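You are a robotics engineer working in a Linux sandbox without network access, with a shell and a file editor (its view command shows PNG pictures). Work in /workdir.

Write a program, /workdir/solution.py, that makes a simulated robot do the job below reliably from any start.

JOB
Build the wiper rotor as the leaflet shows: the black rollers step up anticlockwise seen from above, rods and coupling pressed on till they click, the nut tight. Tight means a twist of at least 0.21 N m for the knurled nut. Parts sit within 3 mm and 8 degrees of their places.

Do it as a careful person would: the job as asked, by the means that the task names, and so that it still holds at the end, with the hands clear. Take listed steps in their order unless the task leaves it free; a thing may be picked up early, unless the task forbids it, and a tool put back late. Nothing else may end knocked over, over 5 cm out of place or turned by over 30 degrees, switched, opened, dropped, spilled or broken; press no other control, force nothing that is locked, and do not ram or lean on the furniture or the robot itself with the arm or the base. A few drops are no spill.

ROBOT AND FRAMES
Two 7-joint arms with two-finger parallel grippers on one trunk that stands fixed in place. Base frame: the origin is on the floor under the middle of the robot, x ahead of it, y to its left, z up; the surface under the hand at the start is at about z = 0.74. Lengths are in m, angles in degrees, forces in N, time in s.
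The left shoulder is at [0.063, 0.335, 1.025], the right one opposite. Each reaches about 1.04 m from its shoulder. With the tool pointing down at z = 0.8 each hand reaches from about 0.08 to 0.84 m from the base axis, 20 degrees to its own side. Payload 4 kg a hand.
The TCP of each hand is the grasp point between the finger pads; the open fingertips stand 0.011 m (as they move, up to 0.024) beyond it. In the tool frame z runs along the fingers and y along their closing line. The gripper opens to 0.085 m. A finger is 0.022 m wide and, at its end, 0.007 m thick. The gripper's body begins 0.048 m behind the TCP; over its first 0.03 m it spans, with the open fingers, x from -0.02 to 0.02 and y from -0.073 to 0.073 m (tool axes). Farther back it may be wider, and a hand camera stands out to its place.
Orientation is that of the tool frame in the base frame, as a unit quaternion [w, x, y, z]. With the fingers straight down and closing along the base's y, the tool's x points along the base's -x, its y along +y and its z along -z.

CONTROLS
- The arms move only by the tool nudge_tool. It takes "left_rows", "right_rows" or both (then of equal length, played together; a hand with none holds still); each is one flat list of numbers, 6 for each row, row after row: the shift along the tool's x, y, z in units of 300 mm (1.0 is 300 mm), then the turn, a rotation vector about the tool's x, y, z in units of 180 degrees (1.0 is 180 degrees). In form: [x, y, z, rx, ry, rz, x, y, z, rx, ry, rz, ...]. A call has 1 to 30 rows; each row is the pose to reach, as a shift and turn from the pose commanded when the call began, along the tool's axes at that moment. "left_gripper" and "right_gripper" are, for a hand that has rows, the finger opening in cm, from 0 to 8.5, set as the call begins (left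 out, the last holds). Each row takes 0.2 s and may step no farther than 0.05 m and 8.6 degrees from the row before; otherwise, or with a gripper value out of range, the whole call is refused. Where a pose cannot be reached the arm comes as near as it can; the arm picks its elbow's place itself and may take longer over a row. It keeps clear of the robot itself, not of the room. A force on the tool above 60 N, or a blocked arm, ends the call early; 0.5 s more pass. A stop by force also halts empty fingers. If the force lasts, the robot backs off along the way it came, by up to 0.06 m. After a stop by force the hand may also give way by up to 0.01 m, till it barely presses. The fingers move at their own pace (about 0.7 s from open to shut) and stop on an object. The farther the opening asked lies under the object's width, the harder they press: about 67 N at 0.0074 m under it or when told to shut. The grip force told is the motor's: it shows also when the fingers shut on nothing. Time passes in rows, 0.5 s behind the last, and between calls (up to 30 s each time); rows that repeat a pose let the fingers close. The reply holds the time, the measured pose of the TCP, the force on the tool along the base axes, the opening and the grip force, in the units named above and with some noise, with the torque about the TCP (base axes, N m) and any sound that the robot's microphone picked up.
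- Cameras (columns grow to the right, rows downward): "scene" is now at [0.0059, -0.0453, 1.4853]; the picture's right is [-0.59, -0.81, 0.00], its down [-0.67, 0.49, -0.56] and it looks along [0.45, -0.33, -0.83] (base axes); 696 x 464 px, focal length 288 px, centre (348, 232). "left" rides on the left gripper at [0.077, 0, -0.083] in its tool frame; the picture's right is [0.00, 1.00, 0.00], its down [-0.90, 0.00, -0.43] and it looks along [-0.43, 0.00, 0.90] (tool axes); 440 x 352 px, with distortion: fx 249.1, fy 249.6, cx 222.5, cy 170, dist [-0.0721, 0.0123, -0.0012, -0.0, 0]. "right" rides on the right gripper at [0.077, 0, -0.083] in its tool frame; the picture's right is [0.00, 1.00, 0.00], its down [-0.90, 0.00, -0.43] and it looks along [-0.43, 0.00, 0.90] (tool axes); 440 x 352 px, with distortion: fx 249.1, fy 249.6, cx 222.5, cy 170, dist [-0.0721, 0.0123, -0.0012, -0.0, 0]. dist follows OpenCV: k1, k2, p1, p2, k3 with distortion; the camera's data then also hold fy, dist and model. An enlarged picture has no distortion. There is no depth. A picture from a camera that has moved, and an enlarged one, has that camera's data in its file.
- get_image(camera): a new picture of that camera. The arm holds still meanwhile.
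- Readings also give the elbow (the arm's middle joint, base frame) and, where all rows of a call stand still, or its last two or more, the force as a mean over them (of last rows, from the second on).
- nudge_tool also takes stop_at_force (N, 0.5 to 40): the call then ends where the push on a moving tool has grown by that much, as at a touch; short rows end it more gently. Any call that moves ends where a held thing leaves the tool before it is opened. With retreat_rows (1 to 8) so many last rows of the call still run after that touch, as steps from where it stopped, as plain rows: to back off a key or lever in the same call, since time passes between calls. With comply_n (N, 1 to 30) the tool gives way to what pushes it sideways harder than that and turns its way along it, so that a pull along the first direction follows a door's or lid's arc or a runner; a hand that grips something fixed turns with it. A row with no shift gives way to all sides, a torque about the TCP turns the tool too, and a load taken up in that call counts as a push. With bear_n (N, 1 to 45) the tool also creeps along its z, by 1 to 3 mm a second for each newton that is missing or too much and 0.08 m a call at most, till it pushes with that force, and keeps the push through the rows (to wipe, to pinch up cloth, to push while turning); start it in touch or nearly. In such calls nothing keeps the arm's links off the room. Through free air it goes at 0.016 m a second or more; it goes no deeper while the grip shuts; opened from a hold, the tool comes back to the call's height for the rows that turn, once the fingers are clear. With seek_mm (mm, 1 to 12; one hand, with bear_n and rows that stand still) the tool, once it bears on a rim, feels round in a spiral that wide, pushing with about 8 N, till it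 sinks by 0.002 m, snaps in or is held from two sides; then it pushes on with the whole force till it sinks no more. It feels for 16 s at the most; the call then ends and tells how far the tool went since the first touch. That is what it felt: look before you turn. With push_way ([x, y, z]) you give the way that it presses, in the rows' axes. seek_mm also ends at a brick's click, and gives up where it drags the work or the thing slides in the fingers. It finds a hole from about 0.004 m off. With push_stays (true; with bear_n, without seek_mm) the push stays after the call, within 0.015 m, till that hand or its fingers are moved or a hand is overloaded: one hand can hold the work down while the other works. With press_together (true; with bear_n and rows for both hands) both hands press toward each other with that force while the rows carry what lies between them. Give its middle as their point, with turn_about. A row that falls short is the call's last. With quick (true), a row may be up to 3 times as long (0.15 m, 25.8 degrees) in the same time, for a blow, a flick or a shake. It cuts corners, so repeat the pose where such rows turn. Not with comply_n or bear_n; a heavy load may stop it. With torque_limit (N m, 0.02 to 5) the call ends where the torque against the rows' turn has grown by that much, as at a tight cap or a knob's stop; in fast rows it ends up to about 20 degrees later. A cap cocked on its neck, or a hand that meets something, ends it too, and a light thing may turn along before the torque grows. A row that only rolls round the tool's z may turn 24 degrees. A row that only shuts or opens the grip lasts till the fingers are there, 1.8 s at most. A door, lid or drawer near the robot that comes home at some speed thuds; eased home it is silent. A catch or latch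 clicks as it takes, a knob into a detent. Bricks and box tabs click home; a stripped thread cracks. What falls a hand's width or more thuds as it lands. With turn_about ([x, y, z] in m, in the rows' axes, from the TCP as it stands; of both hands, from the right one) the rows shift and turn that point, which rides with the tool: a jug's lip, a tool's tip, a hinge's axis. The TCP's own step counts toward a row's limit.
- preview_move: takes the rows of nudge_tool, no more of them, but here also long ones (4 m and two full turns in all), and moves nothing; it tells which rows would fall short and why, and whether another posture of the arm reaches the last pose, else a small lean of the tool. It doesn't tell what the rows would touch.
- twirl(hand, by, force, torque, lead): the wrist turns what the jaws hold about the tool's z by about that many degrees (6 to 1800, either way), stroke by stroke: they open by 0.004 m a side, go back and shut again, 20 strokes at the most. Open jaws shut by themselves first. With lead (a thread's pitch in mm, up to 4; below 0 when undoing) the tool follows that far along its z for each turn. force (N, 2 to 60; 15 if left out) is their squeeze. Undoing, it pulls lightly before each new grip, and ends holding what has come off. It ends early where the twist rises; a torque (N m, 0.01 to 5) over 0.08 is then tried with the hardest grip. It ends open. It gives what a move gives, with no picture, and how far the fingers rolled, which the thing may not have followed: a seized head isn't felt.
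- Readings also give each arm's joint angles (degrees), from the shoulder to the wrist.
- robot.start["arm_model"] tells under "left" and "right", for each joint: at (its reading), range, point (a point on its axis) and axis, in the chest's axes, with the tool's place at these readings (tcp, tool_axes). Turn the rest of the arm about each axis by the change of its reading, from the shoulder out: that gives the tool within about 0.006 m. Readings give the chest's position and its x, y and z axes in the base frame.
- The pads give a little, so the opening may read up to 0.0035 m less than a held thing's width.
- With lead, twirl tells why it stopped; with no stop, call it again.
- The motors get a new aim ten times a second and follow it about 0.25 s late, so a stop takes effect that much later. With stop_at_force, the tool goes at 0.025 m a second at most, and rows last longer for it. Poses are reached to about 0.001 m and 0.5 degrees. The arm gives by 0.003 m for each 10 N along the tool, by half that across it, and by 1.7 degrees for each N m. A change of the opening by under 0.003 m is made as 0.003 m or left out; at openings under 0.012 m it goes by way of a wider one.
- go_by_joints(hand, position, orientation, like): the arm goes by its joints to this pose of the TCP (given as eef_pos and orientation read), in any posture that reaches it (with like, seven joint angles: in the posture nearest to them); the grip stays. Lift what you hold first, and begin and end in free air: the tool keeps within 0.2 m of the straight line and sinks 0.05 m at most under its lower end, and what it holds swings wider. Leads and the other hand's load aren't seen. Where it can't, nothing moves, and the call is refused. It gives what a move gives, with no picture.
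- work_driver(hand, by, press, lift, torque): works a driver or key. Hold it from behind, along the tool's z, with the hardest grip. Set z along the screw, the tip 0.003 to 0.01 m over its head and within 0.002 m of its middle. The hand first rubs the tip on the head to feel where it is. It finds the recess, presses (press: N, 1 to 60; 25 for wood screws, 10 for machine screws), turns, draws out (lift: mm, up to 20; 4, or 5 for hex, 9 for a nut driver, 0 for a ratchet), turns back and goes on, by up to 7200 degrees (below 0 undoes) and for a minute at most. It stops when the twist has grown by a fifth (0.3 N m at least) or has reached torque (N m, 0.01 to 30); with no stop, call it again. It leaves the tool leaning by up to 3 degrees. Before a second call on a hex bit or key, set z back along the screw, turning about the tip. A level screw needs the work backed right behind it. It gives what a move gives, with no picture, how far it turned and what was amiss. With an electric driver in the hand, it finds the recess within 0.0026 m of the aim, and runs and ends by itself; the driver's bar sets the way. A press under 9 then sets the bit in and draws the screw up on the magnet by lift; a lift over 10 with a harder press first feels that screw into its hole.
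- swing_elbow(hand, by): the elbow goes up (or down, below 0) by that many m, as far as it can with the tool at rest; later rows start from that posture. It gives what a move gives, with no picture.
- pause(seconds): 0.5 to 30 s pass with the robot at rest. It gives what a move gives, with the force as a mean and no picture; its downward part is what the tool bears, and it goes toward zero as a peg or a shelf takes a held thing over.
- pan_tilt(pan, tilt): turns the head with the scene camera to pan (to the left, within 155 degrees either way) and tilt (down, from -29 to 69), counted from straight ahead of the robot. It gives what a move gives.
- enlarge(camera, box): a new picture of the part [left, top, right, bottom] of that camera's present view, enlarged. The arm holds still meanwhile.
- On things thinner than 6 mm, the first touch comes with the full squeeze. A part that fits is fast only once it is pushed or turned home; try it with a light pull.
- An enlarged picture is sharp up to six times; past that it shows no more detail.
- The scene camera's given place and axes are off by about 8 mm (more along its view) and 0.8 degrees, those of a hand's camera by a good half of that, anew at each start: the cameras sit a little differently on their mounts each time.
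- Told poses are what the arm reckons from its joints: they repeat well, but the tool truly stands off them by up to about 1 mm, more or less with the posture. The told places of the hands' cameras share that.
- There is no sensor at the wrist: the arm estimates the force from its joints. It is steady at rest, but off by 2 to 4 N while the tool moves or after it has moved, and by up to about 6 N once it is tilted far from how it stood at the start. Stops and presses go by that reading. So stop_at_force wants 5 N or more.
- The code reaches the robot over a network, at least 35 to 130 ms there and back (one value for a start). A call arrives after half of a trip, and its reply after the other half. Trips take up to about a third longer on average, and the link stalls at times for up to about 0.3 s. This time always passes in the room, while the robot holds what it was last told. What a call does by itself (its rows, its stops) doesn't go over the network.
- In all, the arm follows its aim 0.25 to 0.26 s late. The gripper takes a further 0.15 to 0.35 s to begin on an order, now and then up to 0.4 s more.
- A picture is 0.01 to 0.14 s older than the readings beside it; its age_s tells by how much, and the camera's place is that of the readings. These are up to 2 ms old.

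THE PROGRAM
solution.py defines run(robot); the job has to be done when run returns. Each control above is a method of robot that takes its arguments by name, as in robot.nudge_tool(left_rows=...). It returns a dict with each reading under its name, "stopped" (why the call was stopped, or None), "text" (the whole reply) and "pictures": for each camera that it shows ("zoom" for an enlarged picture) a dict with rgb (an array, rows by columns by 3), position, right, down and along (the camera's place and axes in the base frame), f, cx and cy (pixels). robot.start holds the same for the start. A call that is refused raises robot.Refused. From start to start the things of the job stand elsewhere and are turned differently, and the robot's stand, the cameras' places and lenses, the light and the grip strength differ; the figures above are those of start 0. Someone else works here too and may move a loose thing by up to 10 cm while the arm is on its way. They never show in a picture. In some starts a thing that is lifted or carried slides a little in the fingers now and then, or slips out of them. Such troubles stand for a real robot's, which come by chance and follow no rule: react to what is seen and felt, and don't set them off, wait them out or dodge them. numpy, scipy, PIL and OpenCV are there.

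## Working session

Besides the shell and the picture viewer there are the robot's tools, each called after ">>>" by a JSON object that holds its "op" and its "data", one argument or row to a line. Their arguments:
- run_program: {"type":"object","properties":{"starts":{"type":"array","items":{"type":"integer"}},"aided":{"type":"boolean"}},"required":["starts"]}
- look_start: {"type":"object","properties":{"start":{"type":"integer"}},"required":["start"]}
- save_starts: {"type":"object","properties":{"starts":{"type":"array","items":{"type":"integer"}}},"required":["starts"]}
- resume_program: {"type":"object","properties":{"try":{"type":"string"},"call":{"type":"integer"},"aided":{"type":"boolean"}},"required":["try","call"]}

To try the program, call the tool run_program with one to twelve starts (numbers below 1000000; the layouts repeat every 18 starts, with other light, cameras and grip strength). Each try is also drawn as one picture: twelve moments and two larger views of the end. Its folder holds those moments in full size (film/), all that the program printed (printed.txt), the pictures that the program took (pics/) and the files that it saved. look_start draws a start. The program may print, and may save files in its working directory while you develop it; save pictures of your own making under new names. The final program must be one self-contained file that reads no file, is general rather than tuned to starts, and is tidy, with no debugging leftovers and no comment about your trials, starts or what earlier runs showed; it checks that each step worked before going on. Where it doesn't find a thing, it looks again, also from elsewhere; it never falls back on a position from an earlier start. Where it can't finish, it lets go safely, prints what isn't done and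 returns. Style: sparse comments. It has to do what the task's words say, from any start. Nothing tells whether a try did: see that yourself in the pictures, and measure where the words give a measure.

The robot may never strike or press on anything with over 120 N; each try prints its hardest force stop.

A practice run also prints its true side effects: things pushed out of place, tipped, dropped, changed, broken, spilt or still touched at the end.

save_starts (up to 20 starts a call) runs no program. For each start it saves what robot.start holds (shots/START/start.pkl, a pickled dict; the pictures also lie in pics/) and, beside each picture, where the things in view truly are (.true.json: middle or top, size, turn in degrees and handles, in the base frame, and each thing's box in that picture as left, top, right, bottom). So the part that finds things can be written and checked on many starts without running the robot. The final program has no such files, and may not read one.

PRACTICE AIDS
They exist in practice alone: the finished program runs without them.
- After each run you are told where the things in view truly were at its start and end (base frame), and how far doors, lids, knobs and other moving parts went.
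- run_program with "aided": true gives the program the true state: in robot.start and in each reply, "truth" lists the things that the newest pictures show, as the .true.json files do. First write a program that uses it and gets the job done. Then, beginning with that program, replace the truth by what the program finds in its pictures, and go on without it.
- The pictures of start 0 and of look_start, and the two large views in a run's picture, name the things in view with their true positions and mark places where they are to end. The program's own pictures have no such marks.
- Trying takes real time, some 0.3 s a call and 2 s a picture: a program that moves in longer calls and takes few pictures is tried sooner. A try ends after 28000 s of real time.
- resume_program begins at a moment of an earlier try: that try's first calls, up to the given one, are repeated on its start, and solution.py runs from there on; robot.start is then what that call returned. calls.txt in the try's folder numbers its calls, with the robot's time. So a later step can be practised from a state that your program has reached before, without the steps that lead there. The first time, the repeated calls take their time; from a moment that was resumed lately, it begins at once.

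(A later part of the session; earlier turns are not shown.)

```bash
cd /workdir; cat src/e_plan.py; sed -n 1,330p src/f_job.py
```

```text
# ---------------------------------------------------------------- planning

TILTS = (0, -6, 6, -12, 12, -18, 18, -25, 25, -32, 32)
LEANS = range(-60, 46, 5)       # the tilts for turning a fallen part
YAWS = range(0, 360, 10)
GAP = 14.0                      # how much wider than a part the fingers come down
CORNERS = np.array([(i, j, k) for i in (0, 1) for j in (0, 1) for k in (0, 1)])


def extent(R, boxes):
    """How far the boxes reach from the TCP towards -x, -y and -z."""
    return -(boxes[:, CORNERS, [0, 1, 2]].reshape(-1, 3) @ R.T).min(0)


def lowest(tool, boxes, cloud, margin):
    """The least height of the TCP over this spot at which the boxes clear the cloud."""
    near = cloud[np.linalg.norm(cloud[:, :2] - tool.p[:2], axis=1) < 140 + 300 * norm(tool.R[:2, 2])]
    q, d = tool.local(near)[:, None], 1e-9 - tool.R[2]
    a, b = (boxes[:, 0] - margin - q) / d, (boxes[:, 1] + margin - q) / d
    enter, leave = np.minimum(a, b).max(-1), np.maximum(a, b).min(-1)
    return tool.p[2] + leave[enter < leave].max(initial=-1000)


def strain(tool, spare):
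    """A cost for awkward postures; infinite unless the arm reaches them with that much to spare."""
    span, bend, roll, swivel = posture(tool)
    if min(span - 246, 730 - span, 2 * (bend - 11), 2 * (115.5 - bend), 168 - abs(roll), 88 - swivel) < spare:
        return np.inf
    x, y, _ = tool((0, 0, -WRIST_TO_TCP))
    cramped = max(0, y - 200) / 20 + max(0, 230 - x) / 8    # by the left arm and the trunk
    return max(0, span - 695, 290 - span) / 12 + max(0, bend - 100, 25 - bend) / 10 + 0.4 * (roll / 120) ** 4 + cramped


def within_reach(tool, spare=0):
    """The same TCP, with the tool leant as far as the arm needs; spare keeps the wrist from straightening out."""
    for _ in range(80):
        span, bend, _, swivel = posture(tool)
        way = 1 if span > 727 or bend > 114 else -1 if span < 249 or bend < 12 + spare or swivel > 87 - 2 * spare else 0
        if not way:
            break
        tool = Pose(tool.p, turn(way * heading(bearing(tool.p - SHOULDERS['right']) - 90)) @ tool.R)
    return tool


def outward(p):
    """The yaw at which the wrist's roll is in the middle of its range."""
    return bearing(p - SHOULDERS['right']) + 180


def sweep(start, goal):
    """Poses from start to goal; the wrist rolls the way that keeps it within its range."""
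    yaws = [bearing(pose.R[:, 1]) - 90 for pose in (start, goal)]
    leans = [tool_axes(yaw).T @ pose.R for yaw, pose in zip(yaws, (start, goal))]
    rolls = [wrap(yaw - outward(pose.p)) for yaw, pose in zip(yaws, (start, goal))]
    change = turn_of(leans[0].T @ leans[1])
    poses = []
    for t in np.linspace(0, 1, 2 + int(max(norm(goal.p - start.p) / 15, abs(rolls[1] - rolls[0]) / 5, norm(change) / 4))):
        p = start.p + t * (goal.p - start.p)
        poses.append(Pose(p, tool_axes(outward(p) + rolls[0] + t * (rolls[1] - rolls[0])) @ leans[0] @ turn(t * change)))
    return poses


def taut(heights):
    """The lowest arch that lies on or above all the heights."""
    out = np.array(heights, float)
    for i in range(len(out)):
        for j in range(i + 2, len(out)):
            out[i:j + 1] = np.maximum(out[i:j + 1], np.linspace(heights[i], heights[j], j - i + 1))
    return out


def route(start, goal, boxes, cloud, wall, floor):
    """Poses from over the start to over the goal that pass above everything."""
    poses = sweep(start, goal)
    heights = np.linspace(max(floor, start.p[2]), max(floor, goal.p[2]), len(poses))
    spares = [0] + [9] * (len(poses) - 2) + [0]
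    for _ in range(5):
        poses = [within_reach(Pose((*pose.p[:2], z), pose.R), spare) for pose, z, spare in zip(poses, heights, spares)]
        poses = [pose.shifted((0, max(0, wall + extent(pose.R, boxes)[1] - pose.p[1]), 0)) for pose in poses]
        needed = np.array([max(lowest(pose, boxes, cloud, 18), BENCH + 50 + extent(pose.R, boxes)[2]) for pose in poses])
        if (needed < heights + 1).all():
            return poses
        heights = taut(np.maximum(heights, needed))
    raise Trouble('there is no clear way for the hand')


def longest_leg(hand, poses, boxes, cloud, wall, floor):
    """The index of a pose far along the route that one even turn of the joints reaches clear of everything."""
    def clear(pose):
        _, side, under = extent(pose.R, boxes)
        return pose.p[1] - side > wall - 5 and pose.p[2] > max(floor - 10, BENCH + 41 + under, lowest(pose, boxes, cloud, 9))

    last = len(poses) - 1
    while last:
        angles = hand.chain.solve(poses[last])
        if abs(angles[0] - hand.joints[0]) < 75 and all(map(clear, hand.chain.swing(hand.joints, angles)[1:-1])):
            break
        last = last * 2 // 3
    return last


def grasp_pose(kind, foot, yaw, tilt, pinch=None):
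    """The tool as it grips a part that stands at foot."""
    R, slope = tool_axes(yaw, tilt), abs(np.sin(np.radians(tilt)))
    aside = np.clip(tilt / 2.5, -8, 8) * (kind.height < 15 and not pinch)
    touch = foot + UP * ((pinch or kind.pinch) + (11 - abs(aside)) * slope)
    return Pose(touch - R @ (aside, 0, tip_reach(kind.width)), R)


def fallen_grasp(part, yaw, tilt):
    kind = part.kind
    half = (kind.width if part.rest == 90 else kind.height) / 2
    middle = part.pose(100 * UP) if kind is ROD else part.middle
    return grasp_pose(kind, middle - half * UP, yaw, tilt, max(0.5, half - 10))


def open_boxes(width, gap=GAP):
    """The room that the gripper takes as it opens or shuts round a part that wide."""
    return np.concatenate([gripper_boxes(width + gap), gripper_boxes(width)[7:9]])


def any_grips(part):
    """Every way to take hold of a part, as (cost, tool pose, gap, its pose once the pads have squared it)."""
    kind, axis, floor = part.kind, part.pose.R[:, 2], part.points[:, 2].min() + 0.5
    if abs(axis[2]) > 0.98:
        ways = [(part.middle + (kind.height / 2 - 4) * UP, yaw, 0) for yaw in range(0, 360, 6)]
    else:
        sides = (0, 180) if kind is ROD or part.askew else (0, 90, 180, 270)
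        ways = [(part.middle + along * axis, bearing(axis) + side + skew, skew) for side in sides
                for along in (range(-56, 57, 14) if kind is ROD else [0]) for skew in (0, -10, 10, -20, 20)]
    grips = []
    for spot, yaw, skew in ways:
        pose = upright(spot, skew) * part.pose.shifted(-spot)
        width = kind.width_at(Pose(R=tool_axes(yaw).T) * pose)
        for tilt, aside in product(range(-45, 46, 5), (0, -7, 7)):
            R = tool_axes(yaw, tilt)
            depth = min(5 if width == kind.width else 10, (spot[2] - floor - 11 * abs(R[2, 0]) - aside * R[2, 0]) / -R[2, 2])
            if depth > 1:
                cost = abs(tilt) / 15 + abs(aside) / 7 + abs(skew) / 5 + norm((spot - part.middle)[:2]) / 40
                grips.append((cost, Pose(spot - R @ (aside, 0, tip_reach(width) - depth), R), 9 + abs(skew) / 2, pose))
    return sorted(grips, key=price)


def landings(kind, grip, rest):
    """The ways to let go of a part held at grip so that it settles in that rest, as (cost, tool pose over the origin)."""
    half, across = (kind.width / 2, kind.height / 2) if rest == 90 else (kind.height / 2, kind.width / 2)
    out = []
    for tilt in LEANS:
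        R = tool_axes(0, tilt)
        part = Part(kind, Pose(R=R) * grip)
        height = max(-part.pose(kind.hull)[:, 2].min(), extent(R, open_boxes(kind.width_at(grip)))[2] + 0.5)
        off, fall = abs(part.pose.lean - rest), height + part.middle[2] - half
        if off <= max(2.6, np.degrees(np.arctan2(across, half)) - 22) and fall < 10:
            out.append((off / 12 + fall / 4 + abs(tilt) / 15, Pose(height * UP - part.middle * (1, 1, 0), R)))
    return sorted(out, key=price)


def distance(points, cloud):
    """How far each point is from the cloud, seen from above."""
    return cKDTree(cloud[:, :2]).query(points[:, :2])[0]

# ---------------------------------------------------------------- the job

HOVER = 22.0
TIGHT = 0.21
TRIM_SPREAD = vec(3, 3, 5, 0.5, 0.5, 0.5)
SCANS = [[(320, -170), (470, -170), (620, -170)],
         [(600, 30), (450, 30), (300, 30), (300, -330), (450, -330), (600, -330)]]


class Seat:
    """A place on the rotor: where the part's foot ends, and the height at which it first engages."""

    def __init__(self, name, kind, foot, entry):
        self.name, self.kind, self.foot, self.entry = name, kind, foot, entry
        self.rise = entry - foot[2]


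def seats():
    """All the seats, in the leaflet's order; the sockets are counted anticlockwise."""
    rod_top = ROD_FOOT + ROD.height
    out = [Seat(f'guide rod {name}', ROD, s + ROD_FOOT * UP, SOCKET_TOP) for name, s in zip('ABC', SOCKETS)]
    out += [Seat(f'thrust ring on rod {name}', RING, s + SOCKET_TOP * UP, rod_top) for name, s in zip('ABC', SOCKETS)]
    stacks = [SOCKET_TOP + RING.height] * 3
    for layer in range(3):
        for k, (name, s) in enumerate(zip('ABC', SOCKETS)):
            kind = BLACK if k == layer else WHITE
            out.append(Seat(f'{kind.label} in layer {layer + 1} of rod {name}', kind, s + stacks[k] * UP, rod_top))
            stacks[k] += kind.height
    height = SHOULDER
    for kind in (SPIDER, DISH, NUT):
        out.append(Seat(kind.label, kind, height * UP, SHAFT_TOP))
        height += kind.height
    return out + [Seat(COUPLING.label, COUPLING, COUPLING_FOOT * UP, SHAFT_TOP)]


class Strokes:
    """Turns the nut clockwise in strokes; between them the fingers go back open."""

    def __init__(self, job, seat):
        self.job, self.hand, self.seat = job, job.hand, seat
        self.tilt, self.first, self.length = job.plan_strokes(seat)
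        self.foot, self.turned = job.rotor(seat.foot), 0.0

    def pose(self, push=0.0):
        height = max(0.0, RUN_DOWN - self.job.wound) * THREAD_PITCH / 360
        return grasp_pose(NUT, self.foot + (height - push) * UP, self.first - self.turned, self.tilt)

    def follow(self, rows, **options):
        if self.hand.play(rows, onward=True, **options):
            raise Trouble('a stroke on the nut was cut short')

    def release(self):
        for _ in range(2):
            if self.hand.opening < NUT.width + 6:
                self.follow([self.pose()] * 3, grip=NUT.width + 10)

    def take(self):
        self.release()
        self.foot, self.turned = self.job.rotor(self.seat.foot), 0.0
        self.follow(eased(sweep(self.hand.aim, self.pose())))
        self.hand.grip(0)
        if abs(self.hand.opening - NUT.width) > 4:
            self.hand.grip(NUT.width + 10)
            raise Trouble('the fingers did not close on the nut')

    def turn(self, by, push):
        """Turns on, aiming push mm too low so as to bear down; returns the twist that is felt."""
        if not 0 < self.turned <= self.length - by + 0.1:
            self.take()
        rows, count = [], int(np.ceil(by / 8))
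        for _ in range(count):
            self.turned += by / count
            self.job.wound += by / count
            rows.append(self.pose(push))
        self.follow(rows)
        return self.hand.torque[2]


class Job:
    def __init__(self, robot):
        self.robot = robot
        self.hand, self.spare = Hand(robot, 'right'), Hand(robot, 'left')
        self.rotor = self.rack = self.leaflet = None
        self.held = None      # its pose is in the tool's frame
        self.parts, self.fitted = [], []
        self.done = 0
        self.slot = None      # where the last rod stood in the rack
        self.upset = False    # whether anything may have fallen over
        self.missed = []      # tool poses that the arm did not reach
        self.wound = 0.0      # how far the nut has been turned

    # -- what is where

    def built(self, without=None):
        return sum((seat.kind.shape.at(*seat.foot) for seat in self.fitted if seat is not without), DISC + BOSSES + SHAFT)

    def screens(self, without=None):
        out = [(self.built(without), self.rotor)] if self.rotor else []
        out += [(RACK, self.rack)] if self.rack else []
        return out + ([(self.held.kind.shape, self.hand.tool * self.held.pose)] if self.held else [])

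    def cloud(self, without=None):
        out = [np.zeros((0, 3))] + [part.points for part in self.parts if part is not without]
        if self.rotor:
            out.append(self.rotor(self.built().tops()))
        if self.rack:
            out += [self.rack(RACK.tops()), self.rack(LOGGER), self.leaflet(LEAFLET)]
        return np.vstack(out)

    def wall(self):
        return self.rack.p[1] + WALL if self.rack else -480.0

    def boxes(self, opening=0):
        boxes = gripper_boxes(max(opening, self.hand.opening))
        if self.held:
            points = self.held.pose(self.held.kind.hull)
            boxes = np.concatenate([boxes, [(points.min(0), points.max(0))]])
        return boxes

    def left_over(self, kind):
        return kind.count - sum(seat.kind is kind for seat in self.fitted) - bool(self.held and self.held.kind is kind)

    # -- getting about

    def above_shaft(self, tool):
        least = BENCH + SHAFT_TOP + 14 + extent(tool.R, gripper_boxes(self.hand.opening))[2]
        return tool.shifted(UP * max(0.0, least - tool.p[2]))

    def travel(self, goal, grip=None, high=False):
        """Up, over everything and down; if high, the whole way lies above the shaft, wherever the rotor may be now."""
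        hand = self.hand
        room = self.boxes(grip or 0), self.cloud(), self.wall(), self.above_shaft(goal).p[2] if high else 0
        first, *poses = route(hand.tool, goal, *room)
        stopped = None
        if norm(first.p - hand.tool.p) > 3 or abs((grip or hand.opening) - hand.opening) > 3:
            stopped = hand.go(first, 0.8, grip=grip)
        while poses and not stopped:
            last = longest_leg(hand, poses, *room)
            try:
                stopped = hand.jump(poses[last])
            except self.robot.Refused:
                last = min(last, 5)
                stopped = hand.play(eased([hand.tool] + poses[:last + 1], 0.8))
                hand.raise_elbow(self.wall())
            del poses[:last + 1]
        if not stopped and (norm(goal.p - hand.tool.p) > 6 or norm(turn_of(goal.R.T @ hand.tool.R)) > 2):
            stopped = hand.go(goal, 0.8)
        if stopped:
            raise Trouble('the move was cut short')
        if norm(hand.tool.p - goal.p) > 8 or norm(turn_of(goal.R.T @ hand.tool.R)) > 8:
            self.missed.append(goal)
            raise Trouble('the hand fell short of its goal')

    def carry(self, goal):
        """Keeps the held part low over the mat until it is near the rotor."""
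        away = (self.hand.tool.p - self.rotor.p) * (1, 1, 0)
        height = 50 + extent(goal.R, self.boxes())[2]
        low = Pose(self.rotor.p + away * min(1, 215 / norm(away)) + height * UP, goal.R)
        cost, short = self.crowding(low, self.boxes(), self.cloud(), 0)
        if cost < np.inf and not short and self.hand.tool.p[2] < low.p[2] + 20:
            self.travel(low)
        self.travel(goal, high=True)

    def lift(self, height):
        self.hand.go(within_reach(self.hand.tool.shifted(height * UP)), 0.5)

    def crowding(self, tool, boxes, cloud, rise, spare=3):
        """The cost of a tool pose that is reached from rise above, and how far short of it the hand has to stop."""
        cost = strain(tool, spare) + strain(tool.shifted(rise * UP), spare)
        if cost == np.inf or tool.p[1] - extent(tool.R, boxes)[1] < self.wall() + spare - 3:
            return np.inf, 0.0
        cost += sum(8 for pose in self.missed if norm(pose.p - tool.p) < 120 and norm(pose.R - tool.R) < 0.6)
        short, roomy = (max(0.0, lowest(tool, boxes, cloud, margin) - tool.p[2]) for margin in (3, 9))
        return cost + short / 25 + min(roomy - short, 25) / 10, short

    def viewpoint(self, target, distance, roll, tilt):
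        """A tool pose above the shaft's height from which the camera looks at target, or None."""
        R = tool_axes(outward(target) + roll, tilt)
        tool = within_reach(self.above_shaft(Pose(target - distance * R @ MOUNT.R[:, 2] - R @ MOUNT.p, R)))
        cost, short = self.crowding(tool, self.boxes(), self.cloud(), 0)
        return tool if cost < 7 and not short else None

    # -- looking round

    def survey(self, spots):
        views = []
        for x, y in spots:
            self.travel(within_reach(Pose((x, y, BENCH + 380), tool_axes(180, -8))), None if self.held else 85)
            views += [self.hand.snap(box) for box in ([0, 0, 250, 200], [190, 0, 440, 200])]
        return views

    def find_rotor(self, views):
        support, pose = max((sight_rotor(view, self.built()) for view in views), key=lambda f: f[0])
        if support > 0.5:
            self.rotor = upright(pose.p, self.rotor.yaw + wrap(pose.yaw - self.rotor.yaw, 120)) if self.rotor else pose
        return support > 0.5

    def find_rack(self, views):
        score, pose = max((sight_rack(view) for view in views), key=lambda f: f[0])
        if score > 0.55:
            self.rack, self.leaflet = pose, sight_leaflet(views, pose)
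        return score > 0.55

    def measure_rotor(self, play, turns, least=0.5):
        """The rotor's pose as seen from where the hand is, or None; play is how far the camera may be off."""
        built, screens = self.built(), self.screens()[1:]
        view = self.hand.look(self.rotor(DISC.tops()), 8 + 3 * play)
        for yaws in turns:
            poses = [self.rotor * upright((0, 0, 0), yaw) for yaw in yaws]
            pose = view.search(built, poses, level_grid(5 + 2 * play, 0.8), 0.8, screens)
            pose = fit([view], built, pose, (3, 3, play, 0, 0, 2), screens=screens)
            if view.support(built, pose, screens) > least and view.support(marks(built), pose, screens) > 0.4:
                return view, pose
        return None

    def see_rotor(self, play=1.0):
        sighting = self.measure_rotor(play, ([0], range(-30, 31, 2)))
        if sighting:
            return sighting
        if not self.find_rotor([self.hand.snap([0, 0, *FRAME])]) and not any(self.find_rotor(self.survey(s)) for s in SCANS):
            raise GiveUp('the rotor cannot be found')
        raise Trouble('the rotor is not where it was')

    def take_stock(self, views):
        """Lists the loose parts that stand on the mat; returns whether all were seen."""
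        kinds = [kind for kind in LOOSE if self.left_over(kind)]
        sightings = [(part, view) for view in views for part in sight_parts(view, kinds) if self.on_mat(part)]
        self.parts = [part for part in self.parts if part.kind is ROD and not part.rest]
        for part in sorted(distinct(sightings, self.screens()), key=lambda p: -p.merit):
            if self.upset or self.missing(part.kind, 0) > 0:
                self.parts.append(part)
        return not any(self.missing(kind) > 0 for kind in kinds)

    def on_mat(self, part):
        return self.leaflet.local(part.middle)[:2].min() < 0

    def missing(self, kind, merit=0.57):
        return self.left_over(kind) - sum(part.kind is kind and part.merit > merit for part in self.parts)

    def look_round(self):
        """Finds the rotor and the loose parts anew; what may have fallen is looked at closely."""
        known, views = [part for part in self.parts if not part.rest], []
        for spots in SCANS:
            views += self.survey(spots)
            self.find_rotor(views)
            if self.take_stock(views) and not self.upset:
                return
        seen, self.parts = self.parts, []
        for part in seen:
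            stayed = any(old.kind is part.kind and norm(old.middle - part.middle) < 8 for old in known)
            if part.merit > 0.57 and (stayed or not self.upset) or part.kind is SPIDER:
                self.parts.append(part)
        if self.missing(ROD) > 0 and self.sighted(ROD, upright(self.slot), self.screens()):
            self.enter(Part(ROD, upright(self.slot)))
        for kind in [ROD] + LOOSE:
            if self.missing(kind) > 0 and kind.body:
                self.search(kind, views, [part for part in seen if part.kind is kind and part not in self.parts])

    def enter(self, part):
        if part and all(norm(part.middle - other.middle) > 12 for other in self.parts):
            self.parts.append(part)

    def search(self, kind, views, standing):
        """Examines whatever looks like a missing part of this kind, the likeliest first."""
        def promise(part):
            at = self.rack.local(part.middle)
            return part.merit - 0.4 * ((at < WORK_AREA[0]) | (at > WORK_AREA[1])).any()

        screens = self.screens() + [part.screen for part in self.parts]
        fallen = distinct([(p, view) for view in views for p in sight_fallen(view, kind, screens) if self.on_mat(p)], screens)
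        tried = []
        for guess in sorted(fallen + standing, key=promise, reverse=True):
            if self.missing(kind) > 0 and len(tried) < 6 and all(norm(guess.middle - p) > 15 for p in tried):
                part = self.examine(guess)
                tried.append((part or guess).middle)
                self.enter(part)
        for part in standing:
            if self.missing(kind, 0) > 0 and not (kind.keyed and self.upset):
                self.enter(part)

    def examine(self, part):
        """The part as it rests, from close looks from several sides; None if it isn't there."""
        screens, views, rolls = self.screens() + [p.screen for p in self.parts if p is not part], [], []
        for roll in (0, -70, 70, -35, 35, -110, 110, -145, 145):
            places = [self.viewpoint(part.middle, 250, roll, tilt) for tilt in (10, -5, -25)]
            places = [place for place in places if place and not screened(screens, part.middle[None], place(MOUNT.p))[0]]
            if places and len(views) < 3 and all(abs(roll - other) > 60 for other in rolls):
                self.travel(places[0], high=True)
                views.append(self.hand.look(part.points, 25))
                rolls.append(roll)
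        found = identify(views, part, screens) if views else None
        return found and Part(part.kind, found.pose)

    def sighted(self, kind, pose, screens, rise=0):
        """Whether such a part stands at pose, or up to rise higher; it is looked for from several sides if need be."""
        shape = kind.shape if kind in (ROD, COUPLING) else Shape(kind.shape.rims[:2], cores=kind.shape.walls + kind.shape.cores)
        tops = pose(circle(0, 0, kind.height + rise + 1, kind.width / 2, 12)[0])
        places = [self.hand.tool] * (norm((self.hand.tool.p - pose.p)[:2]) < 70)
        places += [self.viewpoint(tops.mean(0), 230, roll, -5) for roll in (0, -50, -100, 50, 100, -140)]
        for place in [p for p in places if p and screened(screens, tops, p(MOUNT.p)).mean() < 0.45][:3]:
            if place is not self.hand.tool:
                self.travel(place, high=True)
            view = self.hand.look(tops, 16 + rise)
            near = view.search(shape, [pose], np.arange(rise + 1)[:, None] * UP, 1, screens)
            found = fit([view], shape, near, (0.7, 0.7, 3, 0, 0, 0), screens=screens)
            if view.support(shape, found, screens) > 0.55 and abs(found.p[2] - near.p[2]) < 6 and has_colour(view, kind, found):
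                return True
        return False

    def calibrate(self):
        """Finds how the camera sits on its mount from pictures of the rotor's disc."""
        sightings = []
        for roll, tilt in ((-100, -20), (-50, 8), (0, -28), (50, 8), (100, -20), (20, -10), (-30, -15), (-70, 0), (-130, 0)):
            goal = self.viewpoint(self.rotor.p + 12 * UP, 320, roll, tilt)
            if goal and len(sightings) < 5:
                self.travel(goal, high=True)
                sightings.append(self.see_rotor(6))
        if len(sightings) < 2:
            raise GiveUp('the rotor is out of reach')
        views, poses = zip(*sightings)

        def misfit(x):
            gaps = [view.told.varied(x[:6])(view.eye.local(pose.p)) - x[6:] for view, pose in zip(views, poses)]
            return np.r_[2 * np.ravel(gaps), x[:6] / TRIM_SPREAD, x[8] - BENCH]

        x = least_squares(misfit, np.r_[np.zeros(6), self.rotor.p]).x
        rotor, trim = fit(views, self.built(), upright(x[6:], poses[0].yaw), (5, 5, 1, 0, 0, 3),
                          trim=x[:6], trim_spread=TRIM_SPREAD)
        if min(view.support(self.built(), rotor) for view in views) < 0.6:
```

```bash
cd /workdir; sed -n 330,830p src/f_job.py
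```

```text
        if min(view.support(self.built(), rotor) for view in views) < 0.6:
            self.rotor = poses[-1]
            raise Trouble('the pictures of the rotor do not agree')
        self.rotor, self.hand.trim = rotor, trim

    def prepare(self):
        self.spare.go(Pose((400, 400, BENCH + 380), tool_axes(30)))
        home = Pose((430, -170, BENCH + 380), tool_axes(190, -8))
        try:
            self.hand.jump(home)
        except self.robot.Refused:
            self.travel(home, high=True)
        views = []
        for spots in SCANS:
            views += self.survey(spots)
            if self.find_rotor(views) and self.find_rack(views):
                break
        else:
            raise GiveUp('the rotor or the rod rack cannot be found')
        self.parts = [Part(ROD, upright(self.rack(slot))) for slot in RACK_SLOTS]
        first = self.rotor
        self.insist('calibrating the camera', self.calibrate)
        for view in views:
            view.eye = view.told.varied(self.hand.trim)
        self.find_rack(views)
        self.parts = [Part(ROD, upright(self.rack(slot))) for slot in RACK_SLOTS]
        self.slot = self.parts[0].pose.p
        if norm(self.rotor.p - first.p) > 20 or not self.take_stock(views):
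            self.look_round()

    # -- choosing grips

    def seated(self, seat, yaw, grip, rise=0.0):
        return self.rotor * upright(seat.foot + rise * UP, yaw) * grip.inverse()

    def placing(self, grip, seat, cloud, spare=3):
        """For a part held at grip: the cost of the best way onto its seat, its yaw there and how far it slides."""
        kind = seat.kind
        boxes, built = gripper_boxes(kind.width + 10), self.built()
        rise = seat.rise + HOVER
        heights = (seat.rise + 2, rise + kind.height / 2, rise + kind.height, kind.height + 2)
        watched = np.vstack([circle(*(seat.foot + z * UP), 9, 4)[0] for z in heights])
        options = [(np.inf, 0, 0.0)]
        for yaw in range(0, 360, 120 if kind is SPIDER else 10 if spare else 5):
            tool = self.seated(seat, yaw, grip)
            cost, short = self.crowding(tool, boxes, cloud, rise, spare)
            if cost < np.inf and tool.lean > 137 and short <= kind.slide * (1 if spare else 1.1):
                eye = self.rotor.local(tool(MOUNT.p)) + rise * UP
                cost += 10 * built.hides(watched, eye).mean()
                if kind is ROD:
                    cost += 0.6 * (1 - np.cos(np.radians(bearing(eye - seat.foot) - bearing(seat.foot))))
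                options.append((cost, yaw, short))
        return min(options)

    def plan_strokes(self, seat):
        """The tilt, first yaw and length of the strokes that turn the nut."""
        foot, boxes, cloud = self.rotor(seat.foot), gripper_boxes(NUT.width + 10), self.cloud()
        yaws, options = outward(foot) + np.arange(150, -151, -10), [(np.inf, 0, 0, 0)]
        for tilt in TILTS[:9]:
            costs = [self.crowding(grasp_pose(NUT, foot, yaw, tilt), boxes, cloud, 35) for yaw in yaws]
            costs = [np.inf if short else cost for cost, short in costs]
            options += [(max(costs[i:i + n + 1]) + abs(tilt) / 6 + 36 / n, tilt, yaws[i], 10 * n)
                        for n in (4, 6, 8, 10, 12) for i in range(len(yaws) - n)]
        if min(options)[0] == np.inf:
            raise GiveUp('there is no room to turn the nut')
        return min(options)[1:]

    def choose_grasp(self, part, seat):
        """The cost and tool pose of the grip that best suits both the part's place and its seat."""
        kind, cloud, built = part.kind, self.cloud(without=part), self.built()
        boxes, top = open_boxes(kind.width), self.rotor.local(part.pose.p + kind.height * UP)[None]
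        best = (np.inf, None)
        for tilt in TILTS:
            onward = None
            for yaw in YAWS if abs(tilt) / 12 < best[0] else ():
                tool = grasp_pose(kind, part.pose.p, yaw, tilt)
                cost, short = self.crowding(tool, boxes, cloud, 55)
                cost += abs(tilt) / 12 + 0.1 * (tilt > 0)
                if short > 0 or cost >= best[0]:
                    continue
                cost += 3 * built.hides(top, self.rotor.local(tool(MOUNT.p) + 45 * UP))[0]
                if onward is None or kind is SPIDER:
                    onward = self.placing(tool.inverse() * part.pose, seat, cloud)[0]
                best = min(best, (cost + onward, tool), key=price)
        return best

    def choose_turn(self, part, seat):
        """For a fallen part: the cost and tool pose of a grip that lets it be turned a quarter, and its pose."""
        kind, cloud, options = part.kind, self.cloud(without=part), [(np.inf, None, None)]
        for way in [part] if kind.keyed else [part, part.reversed()]:
            for yaw in bearing(way.pose.R[:, 2]) + vec(0, 180) if part.rest == 90 else range(0, 360, 20):
                for tilt in LEANS:
                    tool = fallen_grasp(way, yaw, tilt)
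                    cost, short = self.crowding(tool, open_boxes(kind.width), cloud, 55)
                    if cost == np.inf or short:
                        continue
                    grip, onward = tool.inverse() * way.pose, np.inf
                    if kind is not ROD:
                        onward = min([c for c, _ in landings(kind, grip, part.rest - 90)], default=np.inf)
                    elif tilt < -45 and grip.R[0, 2] < 0:
                        onward = min(self.placing(grip, seat, cloud)[0], 10 if self.choose_slot(grip) else np.inf)
                    options.append((cost + abs(tilt) / 15 + onward, tool, way.pose))
        return min(options, key=price)

    def choose_shift(self, part):
        """The tool pose, gap and part's pose of the best grip that gets at the part, if narrowly; or None."""
        cloud, best = self.cloud(without=part), (np.inf, None)
        for first, tool, gap, pose in any_grips(part):
            if first < best[0]:
                boxes = open_boxes(part.kind.width_at(tool.inverse() * pose), gap) + [[1.5], [-1.5]]
                cost, short = self.crowding(tool, boxes, cloud, 55)
                best = min(best, (np.inf if short else first + cost, (tool, gap, pose)), key=price)
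        return best[1]

    def choose_landing(self, rest):
        """The tool pose that leaves the held part on a free spot in that rest, handy for the next grip; or None."""
        kind, grip, cloud = self.held.kind, self.held.pose, self.cloud()
        boxes, spots = open_boxes(kind.width_at(grip)), self.rack(SPOTS)
        room = distance(spots, cloud) - kind.width / 2
        costs = np.linalg.norm(spots - self.hand.tool.p, axis=1) / 200 + np.maximum(0, 60 - room) / 20
        best = (np.inf, None)
        for first, landing in landings(kind, grip, rest)[:3]:
            for i in np.argsort(costs):
                for yaw in range(0, 360, 20) if room[i] > 20 and first + costs[i] < best[0] else ():
                    tool = upright(spots[i], yaw) * landing
                    part = Part(kind, tool * grip)
                    cost, short = self.crowding(tool, boxes, cloud, 55)
                    cost += first + costs[i]
                    if short or cost >= best[0] or distance(part.points, cloud).min() < 20:
                        continue
                    if rest:
                        way = bearing(part.pose.R[:, 2])
                        grips = [(way, -55)] + [(way + 180, 30)] * (kind is not ROD)
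                        onward = [self.crowding(fallen_grasp(part, *g), boxes, cloud, 55) for g in grips]
                        cost += min([c for c, short in onward if not short], default=20)
                    best = min(best, (cost, tool), key=price)
        return best[1]

    def choose_slot(self, grip):
        """The tool pose that stands a rod held at grip back in the rack, or None."""
        tools, cloud = [upright(self.slot, yaw) * grip.inverse() for yaw in YAWS], self.cloud()
        costs = [self.crowding(tool, open_boxes(ROD.width), cloud, 55) for tool in tools]
        costs = [np.inf if short or grip.lean < 137 else cost for cost, short in costs]
        return tools[np.argmin(costs)] if min(costs) < np.inf else None

    # -- picking

    def fetch(self, seat):
        """Picks up a part for the seat; one that has fallen over or is hemmed in is seen to first."""
        looked = False
        for _ in range(10):
            parts = sorted((p for p in self.parts if p.kind is seat.kind), key=lambda p: norm(p.pose.p - self.rotor.p))
            best = (np.inf,)
            for part in parts:
                if part.standing and best[0] > 6:
                    best = min(best, (*self.choose_grasp(part, seat), part), key=price)
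            if best[0] < np.inf:
                return self.pick(best[2], best[1])
            if not any(self.make_room(part) if part.standing else self.turn_over(part, seat) for part in parts):
                if looked:
                    break
                self.look_round()
                looked = True
            if self.held:
                return
        raise Trouble(f'no {seat.kind.label} is to be had')

    def review(self, part):
        """Takes a close look at a listed part; returns its new entry, or None if it isn't there."""
        found = self.examine(part)
        self.parts.remove(part)
        self.parts += [found] * bool(found)
        return found

    def turn_over(self, fallen, seat):
        """Turns a fallen part a quarter towards standing; a rod stays in the hand. Returns whether that got anywhere."""
        part = self.review(fallen)
        if not part or part.standing:
            return bool(part)
        cost, tool, pose = self.choose_turn(part, seat)
        if cost == np.inf or part.askew:
            return self.make_room(part)
        part.pose = pose
        self.pick(part, tool)
        if part.kind is not ROD:
            self.put_down((part.rest - 90, part.rest))
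        return True

    def make_room(self, part):
        """Moves the part, or else a neighbour that hems it in, to a free spot; returns whether any could be moved."""
        def apart(other):
            return -1 if other is part else distance(other.points, part.points).min()

        for other in sorted((p for p in self.parts if apart(p) < 60 and (p.kind is not ROD or p.rest)), key=apart):
            other = other if other is part or other.standing else self.review(other)
            grip = other and self.choose_shift(other)
            if grip:
                tool, gap, other.pose = grip
                self.pick(other, tool, gap)
                self.put_down((90,) if other.kind is ROD else (0, 90, 180))
                return True
        return False

    def pick(self, part, tool, gap=GAP):
        """Takes the part with the tool at about that pose, and lifts it."""
        hand, kind = self.hand, part.kind
        width = kind.width_at(tool.inverse() * part.pose)
        depth = part.points[:, 2].max() - tool((0, 0, tip_reach(width)))[2]
        self.travel(tool.shifted(UP * (depth + 25)), grip=width + gap)
        if part.standing:
            tool = tool.shifted(self.pinpoint(part))
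            hand.go(tool.shifted(UP * (depth + 5)))
        hand.go(tool, stop_at_force=9)
        if hand.tool.p[2] < tool.p[2] + 2.5:
            hand.grip(0)
        self.parts.remove(part)
        if not width - 4.5 < hand.opening < width + 2.5:
            hand.grip(width + gap)
            self.lift(50)
            self.parts += [part] * (kind is ROD and part.standing)
            self.upset = True
            self.look_round()
            raise Trouble(f'the fingers did not get hold of the {kind.label}')
        hand.heard, grip = '', hand.tool.inverse() * part.pose
        self.held = Part(kind, grip.shifted((0, -grip(kind.height / 2 * UP)[1], 0)), merit=part.standing)
        self.lift(45 if kind is ROD else 25)
        self.confirm_hold()

    def pinpoint(self, part):
        """Measures a standing part from close above; returns how far off it was thought to be."""
        kind, shape, before = part.kind, part.kind.shape, part.pose
        screens, tops = self.screens(), before(shape.tops())
        view = self.hand.look(np.vstack([tops, tops - min(60, kind.height) * UP]), 16)
        pose = view.search(shape, [upright(before.p, before.yaw)], level_grid(10, 0.7), 0.7, screens)
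        pose = fit([view], shape, pose, (2, 2, 0.7, 0, 0, 4), screens=screens)
        if view.support(shape, pose, screens) < (0.58 if has_colour(view, kind, pose) else 0.8):
            self.parts.remove(part)
            self.look_round()
            raise Trouble(f'the {kind.label} is not where it was')
        part.pose = pose if kind is SPIDER else upright(pose.p, self.hand.tool.yaw + 180)
        if kind is ROD:
            self.slot = pose.p
        return pose.p - before.p

    def put_down(self, rests=(0, 90, 180)):
        """Leaves the held part on a free spot, in the first of the rests that the grip allows."""
        hand, kind = self.hand, self.held.kind
        for rest in rests:
            racked = kind is ROD and rest == 0
            tool = self.choose_slot(self.held.pose) if racked else self.choose_landing(rest)
            if tool:
                break
        else:
            raise GiveUp(f'there is no place for the {kind.label}')
        self.travel(tool.shifted(UP * (25 + RACK_TOP * racked)))
        hand.go(tool, stop_at_force=6)
        if racked and hand.tool.p[2] > tool.p[2] + 15:
            hand.bear(8, seek_mm=4)
        self.confirm_hold()
        left = Part(kind, hand.tool * self.held.pose)
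        yaw = bearing(left.pose.R[:, 2]) if rest else left.pose.yaw
        hand.let_go(kind.width_at(self.held.pose) + GAP)
        self.held, self.upset = None, True
        self.parts.append(Part(kind, kind.at_rest(vec(*left.middle[:2], BENCH), yaw, rest)))
        self.lift(50)

    def holding(self):
        return self.hand.opening > self.held.kind.width_at(self.held.pose) - 5

    def confirm_hold(self):
        if not self.holding():
            raise Trouble(f'the {self.held.kind.label} has left the fingers')

    def see_held(self, widely=False):
        """Measures how the part sits in the fingers; returns how well the picture bears that out."""
        kind, shape = self.held.kind, self.held.kind.shape
        view = self.hand.look((self.hand.tool * self.held.pose)(kind.hull), 22 if widely else 12)
        last = view.tool * self.held.pose
        spread = (2, 2, 2, 3, 3, 4) if kind is SPIDER else (2, 0.5, 2, 0.5, 3, 0)
        pose = fit([view], shape, last, spread)
        if widely:
            pivot, needed = view.tool((0, 0, 12)), view.support(shape, pose) + 0.05
            turned = [Pose(pivot, turn(a * view.tool.R[:, 1])) * last.shifted(-pivot) for a in np.arange(-24, 25, 1.5)]
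            for across in (0, -4, 4):
                shifts = grid(last.R[:, 2], view.tool.R[:, 1], 24, 1, 0.5) + across * view.tool.R[:, 0]
                other = fit([view], shape, view.search(shape, turned, shifts, 0.7), spread)
                if view.support(shape, other) > needed:
                    pose, needed = other, view.support(shape, other) + 0.05
        support = view.support(shape, pose)
        if support > (0.45 if widely else 0.72):
            self.held.pose = view.tool.inverse() * pose
        return support

    def inspect(self):
        """Measures the held part beside the rotor, with the mat behind it."""
        tool = self.hand.tool
        asides = [within_reach(tool.shifted(120 * heading(bearing(tool.R[:, 1]) + a))) for a in (0, 180, -40, 220)]
        for aside in sorted(asides, key=lambda t: round(self.crowding(t, self.boxes(), self.cloud(), 0)[0] / 3, 0))[:2]:
            self.travel(aside, high=True)
            if self.see_held(widely=True) > 0.45:
                return
        raise Trouble(f'the {self.held.kind.label} cannot be made out in the fingers')

    # -- fitting

    def gap(self, seat):
        """How far the held part's foot is above its seat."""
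        return self.rotor.local(self.hand.tool(self.held.pose.p))[2] - seat.foot[2]

    def line_up(self, seat):
        """Brings the held part to just above where it engages; returns its yaw on the rotor and how far it will slide."""
        inspected = False
        for _ in range(5):
            cost, yaw, short = self.placing(self.held.pose, seat, self.cloud(), spare=0)
            if cost == np.inf:
                self.put_down()
                raise Trouble(f'the {seat.kind.label} cannot be fitted with this grip')
            planned = self.seated(seat, yaw, self.held.pose, seat.rise + HOVER)
            self.carry(within_reach(self.above_shaft(planned)))
            self.rotor = self.see_rotor()[1]
            if not inspected and (self.held.merit < 1 or self.see_held() <= 0.72):
                self.inspect()
                inspected = True
                continue
            change = planned.inverse() * self.seated(seat, yaw, self.held.pose, seat.rise + HOVER)
            if norm(change.p) < 5 and norm(turn_of(change.R)) < 3:
                goal = self.seated(seat, yaw, self.held.pose, seat.rise + 4)
                self.hand.play(eased([self.hand.tool, goal.shifted(12 * UP), goal], 0.5))
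                self.confirm_hold()
                return yaw, short
        raise Trouble(f'the {seat.kind.label} keeps shifting in the fingers')

    def insert(self, seat):
        """Lowers the held part onto the rotor; rods and coupling are pressed till they click."""
        hand, kind = self.hand, seat.kind
        yaw, short = self.line_up(seat)
        self.held.merit = 0
        goal = self.seated(seat, yaw, self.held.pose, short or -4)
        engaged = max(short + 3, {ROD: 8, SPIDER: 7, NUT: 14, COUPLING: 10}.get(kind, seat.rise - 12))
        for _ in range(2):
            if self.gap(seat) > engaged:
                hand.go(goal, stop_at_force=7)
        if kind is COUPLING:
            self.press(kind, 10)
        if self.gap(seat) > engaged:
            hand.bear(8, seek_mm=4)
        self.confirm_hold()
        if self.gap(seat) > engaged or kind is ROD and not self.press_home(kind):
            hand.unload()
            self.lift(seat.rise + HOVER + 10 - self.gap(seat))
            raise Trouble(f'the {kind.label} did not go home')
        hand.let_go(kind.width + 10)
        self.held = None
        self.fitted.append(seat)

    def press(self, kind, force):
        """Bears down; the coupling, which jams under a plain push, is twisted to and fro meanwhile."""
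        twists = (-6, -12, -6, 0, 6, 12, 6, 0) * (kind is COUPLING)
        self.hand.bear(force, [upright(self.rotor.p, a) * self.hand.tool.shifted(-self.rotor.p) for a in twists])

    def press_home(self, kind):
        """Presses harder and harder; returns whether it clicked."""
        for force in (14, 19, 25, 31, 38, 44):
            if not self.clicked():
                self.press(kind, force)
        return self.clicked()

    def clicked(self):
        return 'snap' in self.hand.heard or 'click' in self.hand.heard

    def press_top(self, seat):
        """Presses on the part's top with the shut fingertips, which cannot slip as the pads may."""
        hand, kind = self.hand, seat.kind
        self.withdraw()
        hand.grip(0)
        corner = vec(11 * np.clip(-10 * hand.tool.R[2, 0], -1, 1) * (kind is COUPLING), 0, tip_reach(0))
        touch = Pose(self.rotor(seat.foot + kind.height * UP) - hand.tool.R @ corner, hand.tool.R)
        hand.go(touch.shifted(20 * UP))
        hand.go(touch, stop_at_force=7)
        clicked = self.press_home(kind)
        hand.unload()
        self.lift(30)
        hand.grip(kind.width + 20)
        if not clicked:
            raise Trouble(f'the {kind.label} did not click')

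    def rotor_spin(self):
        """How far the rotor has been turned clockwise since it was last measured."""
        before, sighting = self.rotor, self.measure_rotor(1.0, [range(-30, 5, 2)], 0.62)
        if sighting:
            self.rotor = sighting[1]
        return wrap(before.yaw - self.rotor.yaw)

    def tighten(self, seat):
        """Turns the nut till it takes the rotor, pressed onto the mat, along or the pads slip on it."""
        self.withdraw()
        strokes = Strokes(self, seat)
        self.travel(strokes.pose(-35), grip=NUT.width + 10)
        self.rotor, self.hand.aim = self.see_rotor()[1], self.hand.tool
        idle, twists, dragging, twist = [], [], [], 0.0
        while self.wound + strokes.length < RUN_DOWN - 250:
            idle.append(strokes.turn(strokes.length, 2))
            if self.rotor_spin() > 20:
                break
        while twist < 1.2 * TIGHT and self.wound < RUN_DOWN + 1500 and len(dragging) < 8:
            twists.append(strokes.turn(10, min(6 + 1.5 * len(dragging), 12)) - np.median(idle or [0]))
            if self.rotor_spin() > 3:
                dragging.append(twists[-1])
            twist = max(np.mean(dragging[-3:]) if len(dragging) > 1 else 0, np.mean(twists[-6:]) if len(twists) > 5 else 0)
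        strokes.release()
        strokes.follow(eased([self.hand.aim, strokes.pose(-12)]))
        if twist < TIGHT:
            raise GiveUp('the nut does not come tight')
        print(f'The nut took a twist of about {twist:.2f} N m.')

    def withdraw(self):
        fingers = gripper_boxes(self.hand.opening)[7:11]
        fingers[:, 0, 1] = fingers[:, 0, 1].min()
        self.lift(max(25.0, lowest(self.hand.tool, fingers, self.cloud(), 8) - self.hand.tool.p[2]))

    def check(self, seat):
        if self.sighted(seat.kind, self.rotor * upright(seat.foot), self.screens(without=seat)):
            return
        self.fitted.remove(seat)
        self.upset = True
        self.look_round()
        if self.missing(seat.kind) <= 0:
            raise Trouble(f'the {seat.kind.label} is not on its seat')
        print(f'{seat.name}: it went on, but cannot be made out')
        self.fitted.append(seat)

    def trace_loss(self, seat):
        """Finds a part that has slipped out; over its seat it may have slid into place."""
        kind, pose = seat.kind, self.rotor * upright(seat.foot)
        over = norm((self.hand.tool(self.held.pose.p) - pose.p)[:2]) < 40
        self.held, self.upset = None, True
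        self.hand.grip(kind.width + 10)
        if over:
            self.fitted.append(seat)
            self.withdraw()
            if self.sighted(kind, pose, self.screens(without=seat), {ROD: 6, NUT: 14, COUPLING: 6}.get(kind, 0)):
                return
            self.fitted.remove(seat)
        self.look_round()

    def fit_part(self, seat):
        if self.held and not self.holding():
            self.trace_loss(seat)
        if seat not in self.fitted:
            if not self.held:
                self.fetch(seat)
            self.insert(seat)
        if seat.kind is NUT:
            self.tighten(seat)
        if seat.kind in (ROD, COUPLING) and not self.clicked():
            self.press_top(seat)
        self.withdraw()
        self.check(seat)

    # -- the whole job

    def insist(self, name, step, *arguments):
        for _ in range(10):
            try:
                return step(*arguments)
            except (Trouble, self.robot.Refused) as trouble:
                print(f'{name}: {trouble}')
        raise GiveUp(f'{name} keeps failing')

    def stand_back(self):
        """Puts down whatever is held and takes the hand out of the way."""
        if self.held and self.holding():
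            self.put_down()
        self.held = None
        self.withdraw()
        self.travel(within_reach(self.above_shaft(self.hand.tool).shifted(60 * UP)), grip=85)

    def build(self):
        self.prepare()
        for seat in seats():
            self.insist(seat.name, self.fit_part, seat)
            self.done += 1


def run(robot):
    job = Job(robot)
    try:
        job.build()
        print('The rotor is built.')
    except (GiveUp, Trouble, robot.Refused) as reason:
        print(f'Stopped: {reason}. Not done:', ', '.join(seat.name for seat in seats()[job.done:]))
    try:
        job.stand_back()
    except (GiveUp, Trouble, robot.Refused) as reason:
        print(f'The hand stays where it is: {reason}.')
```

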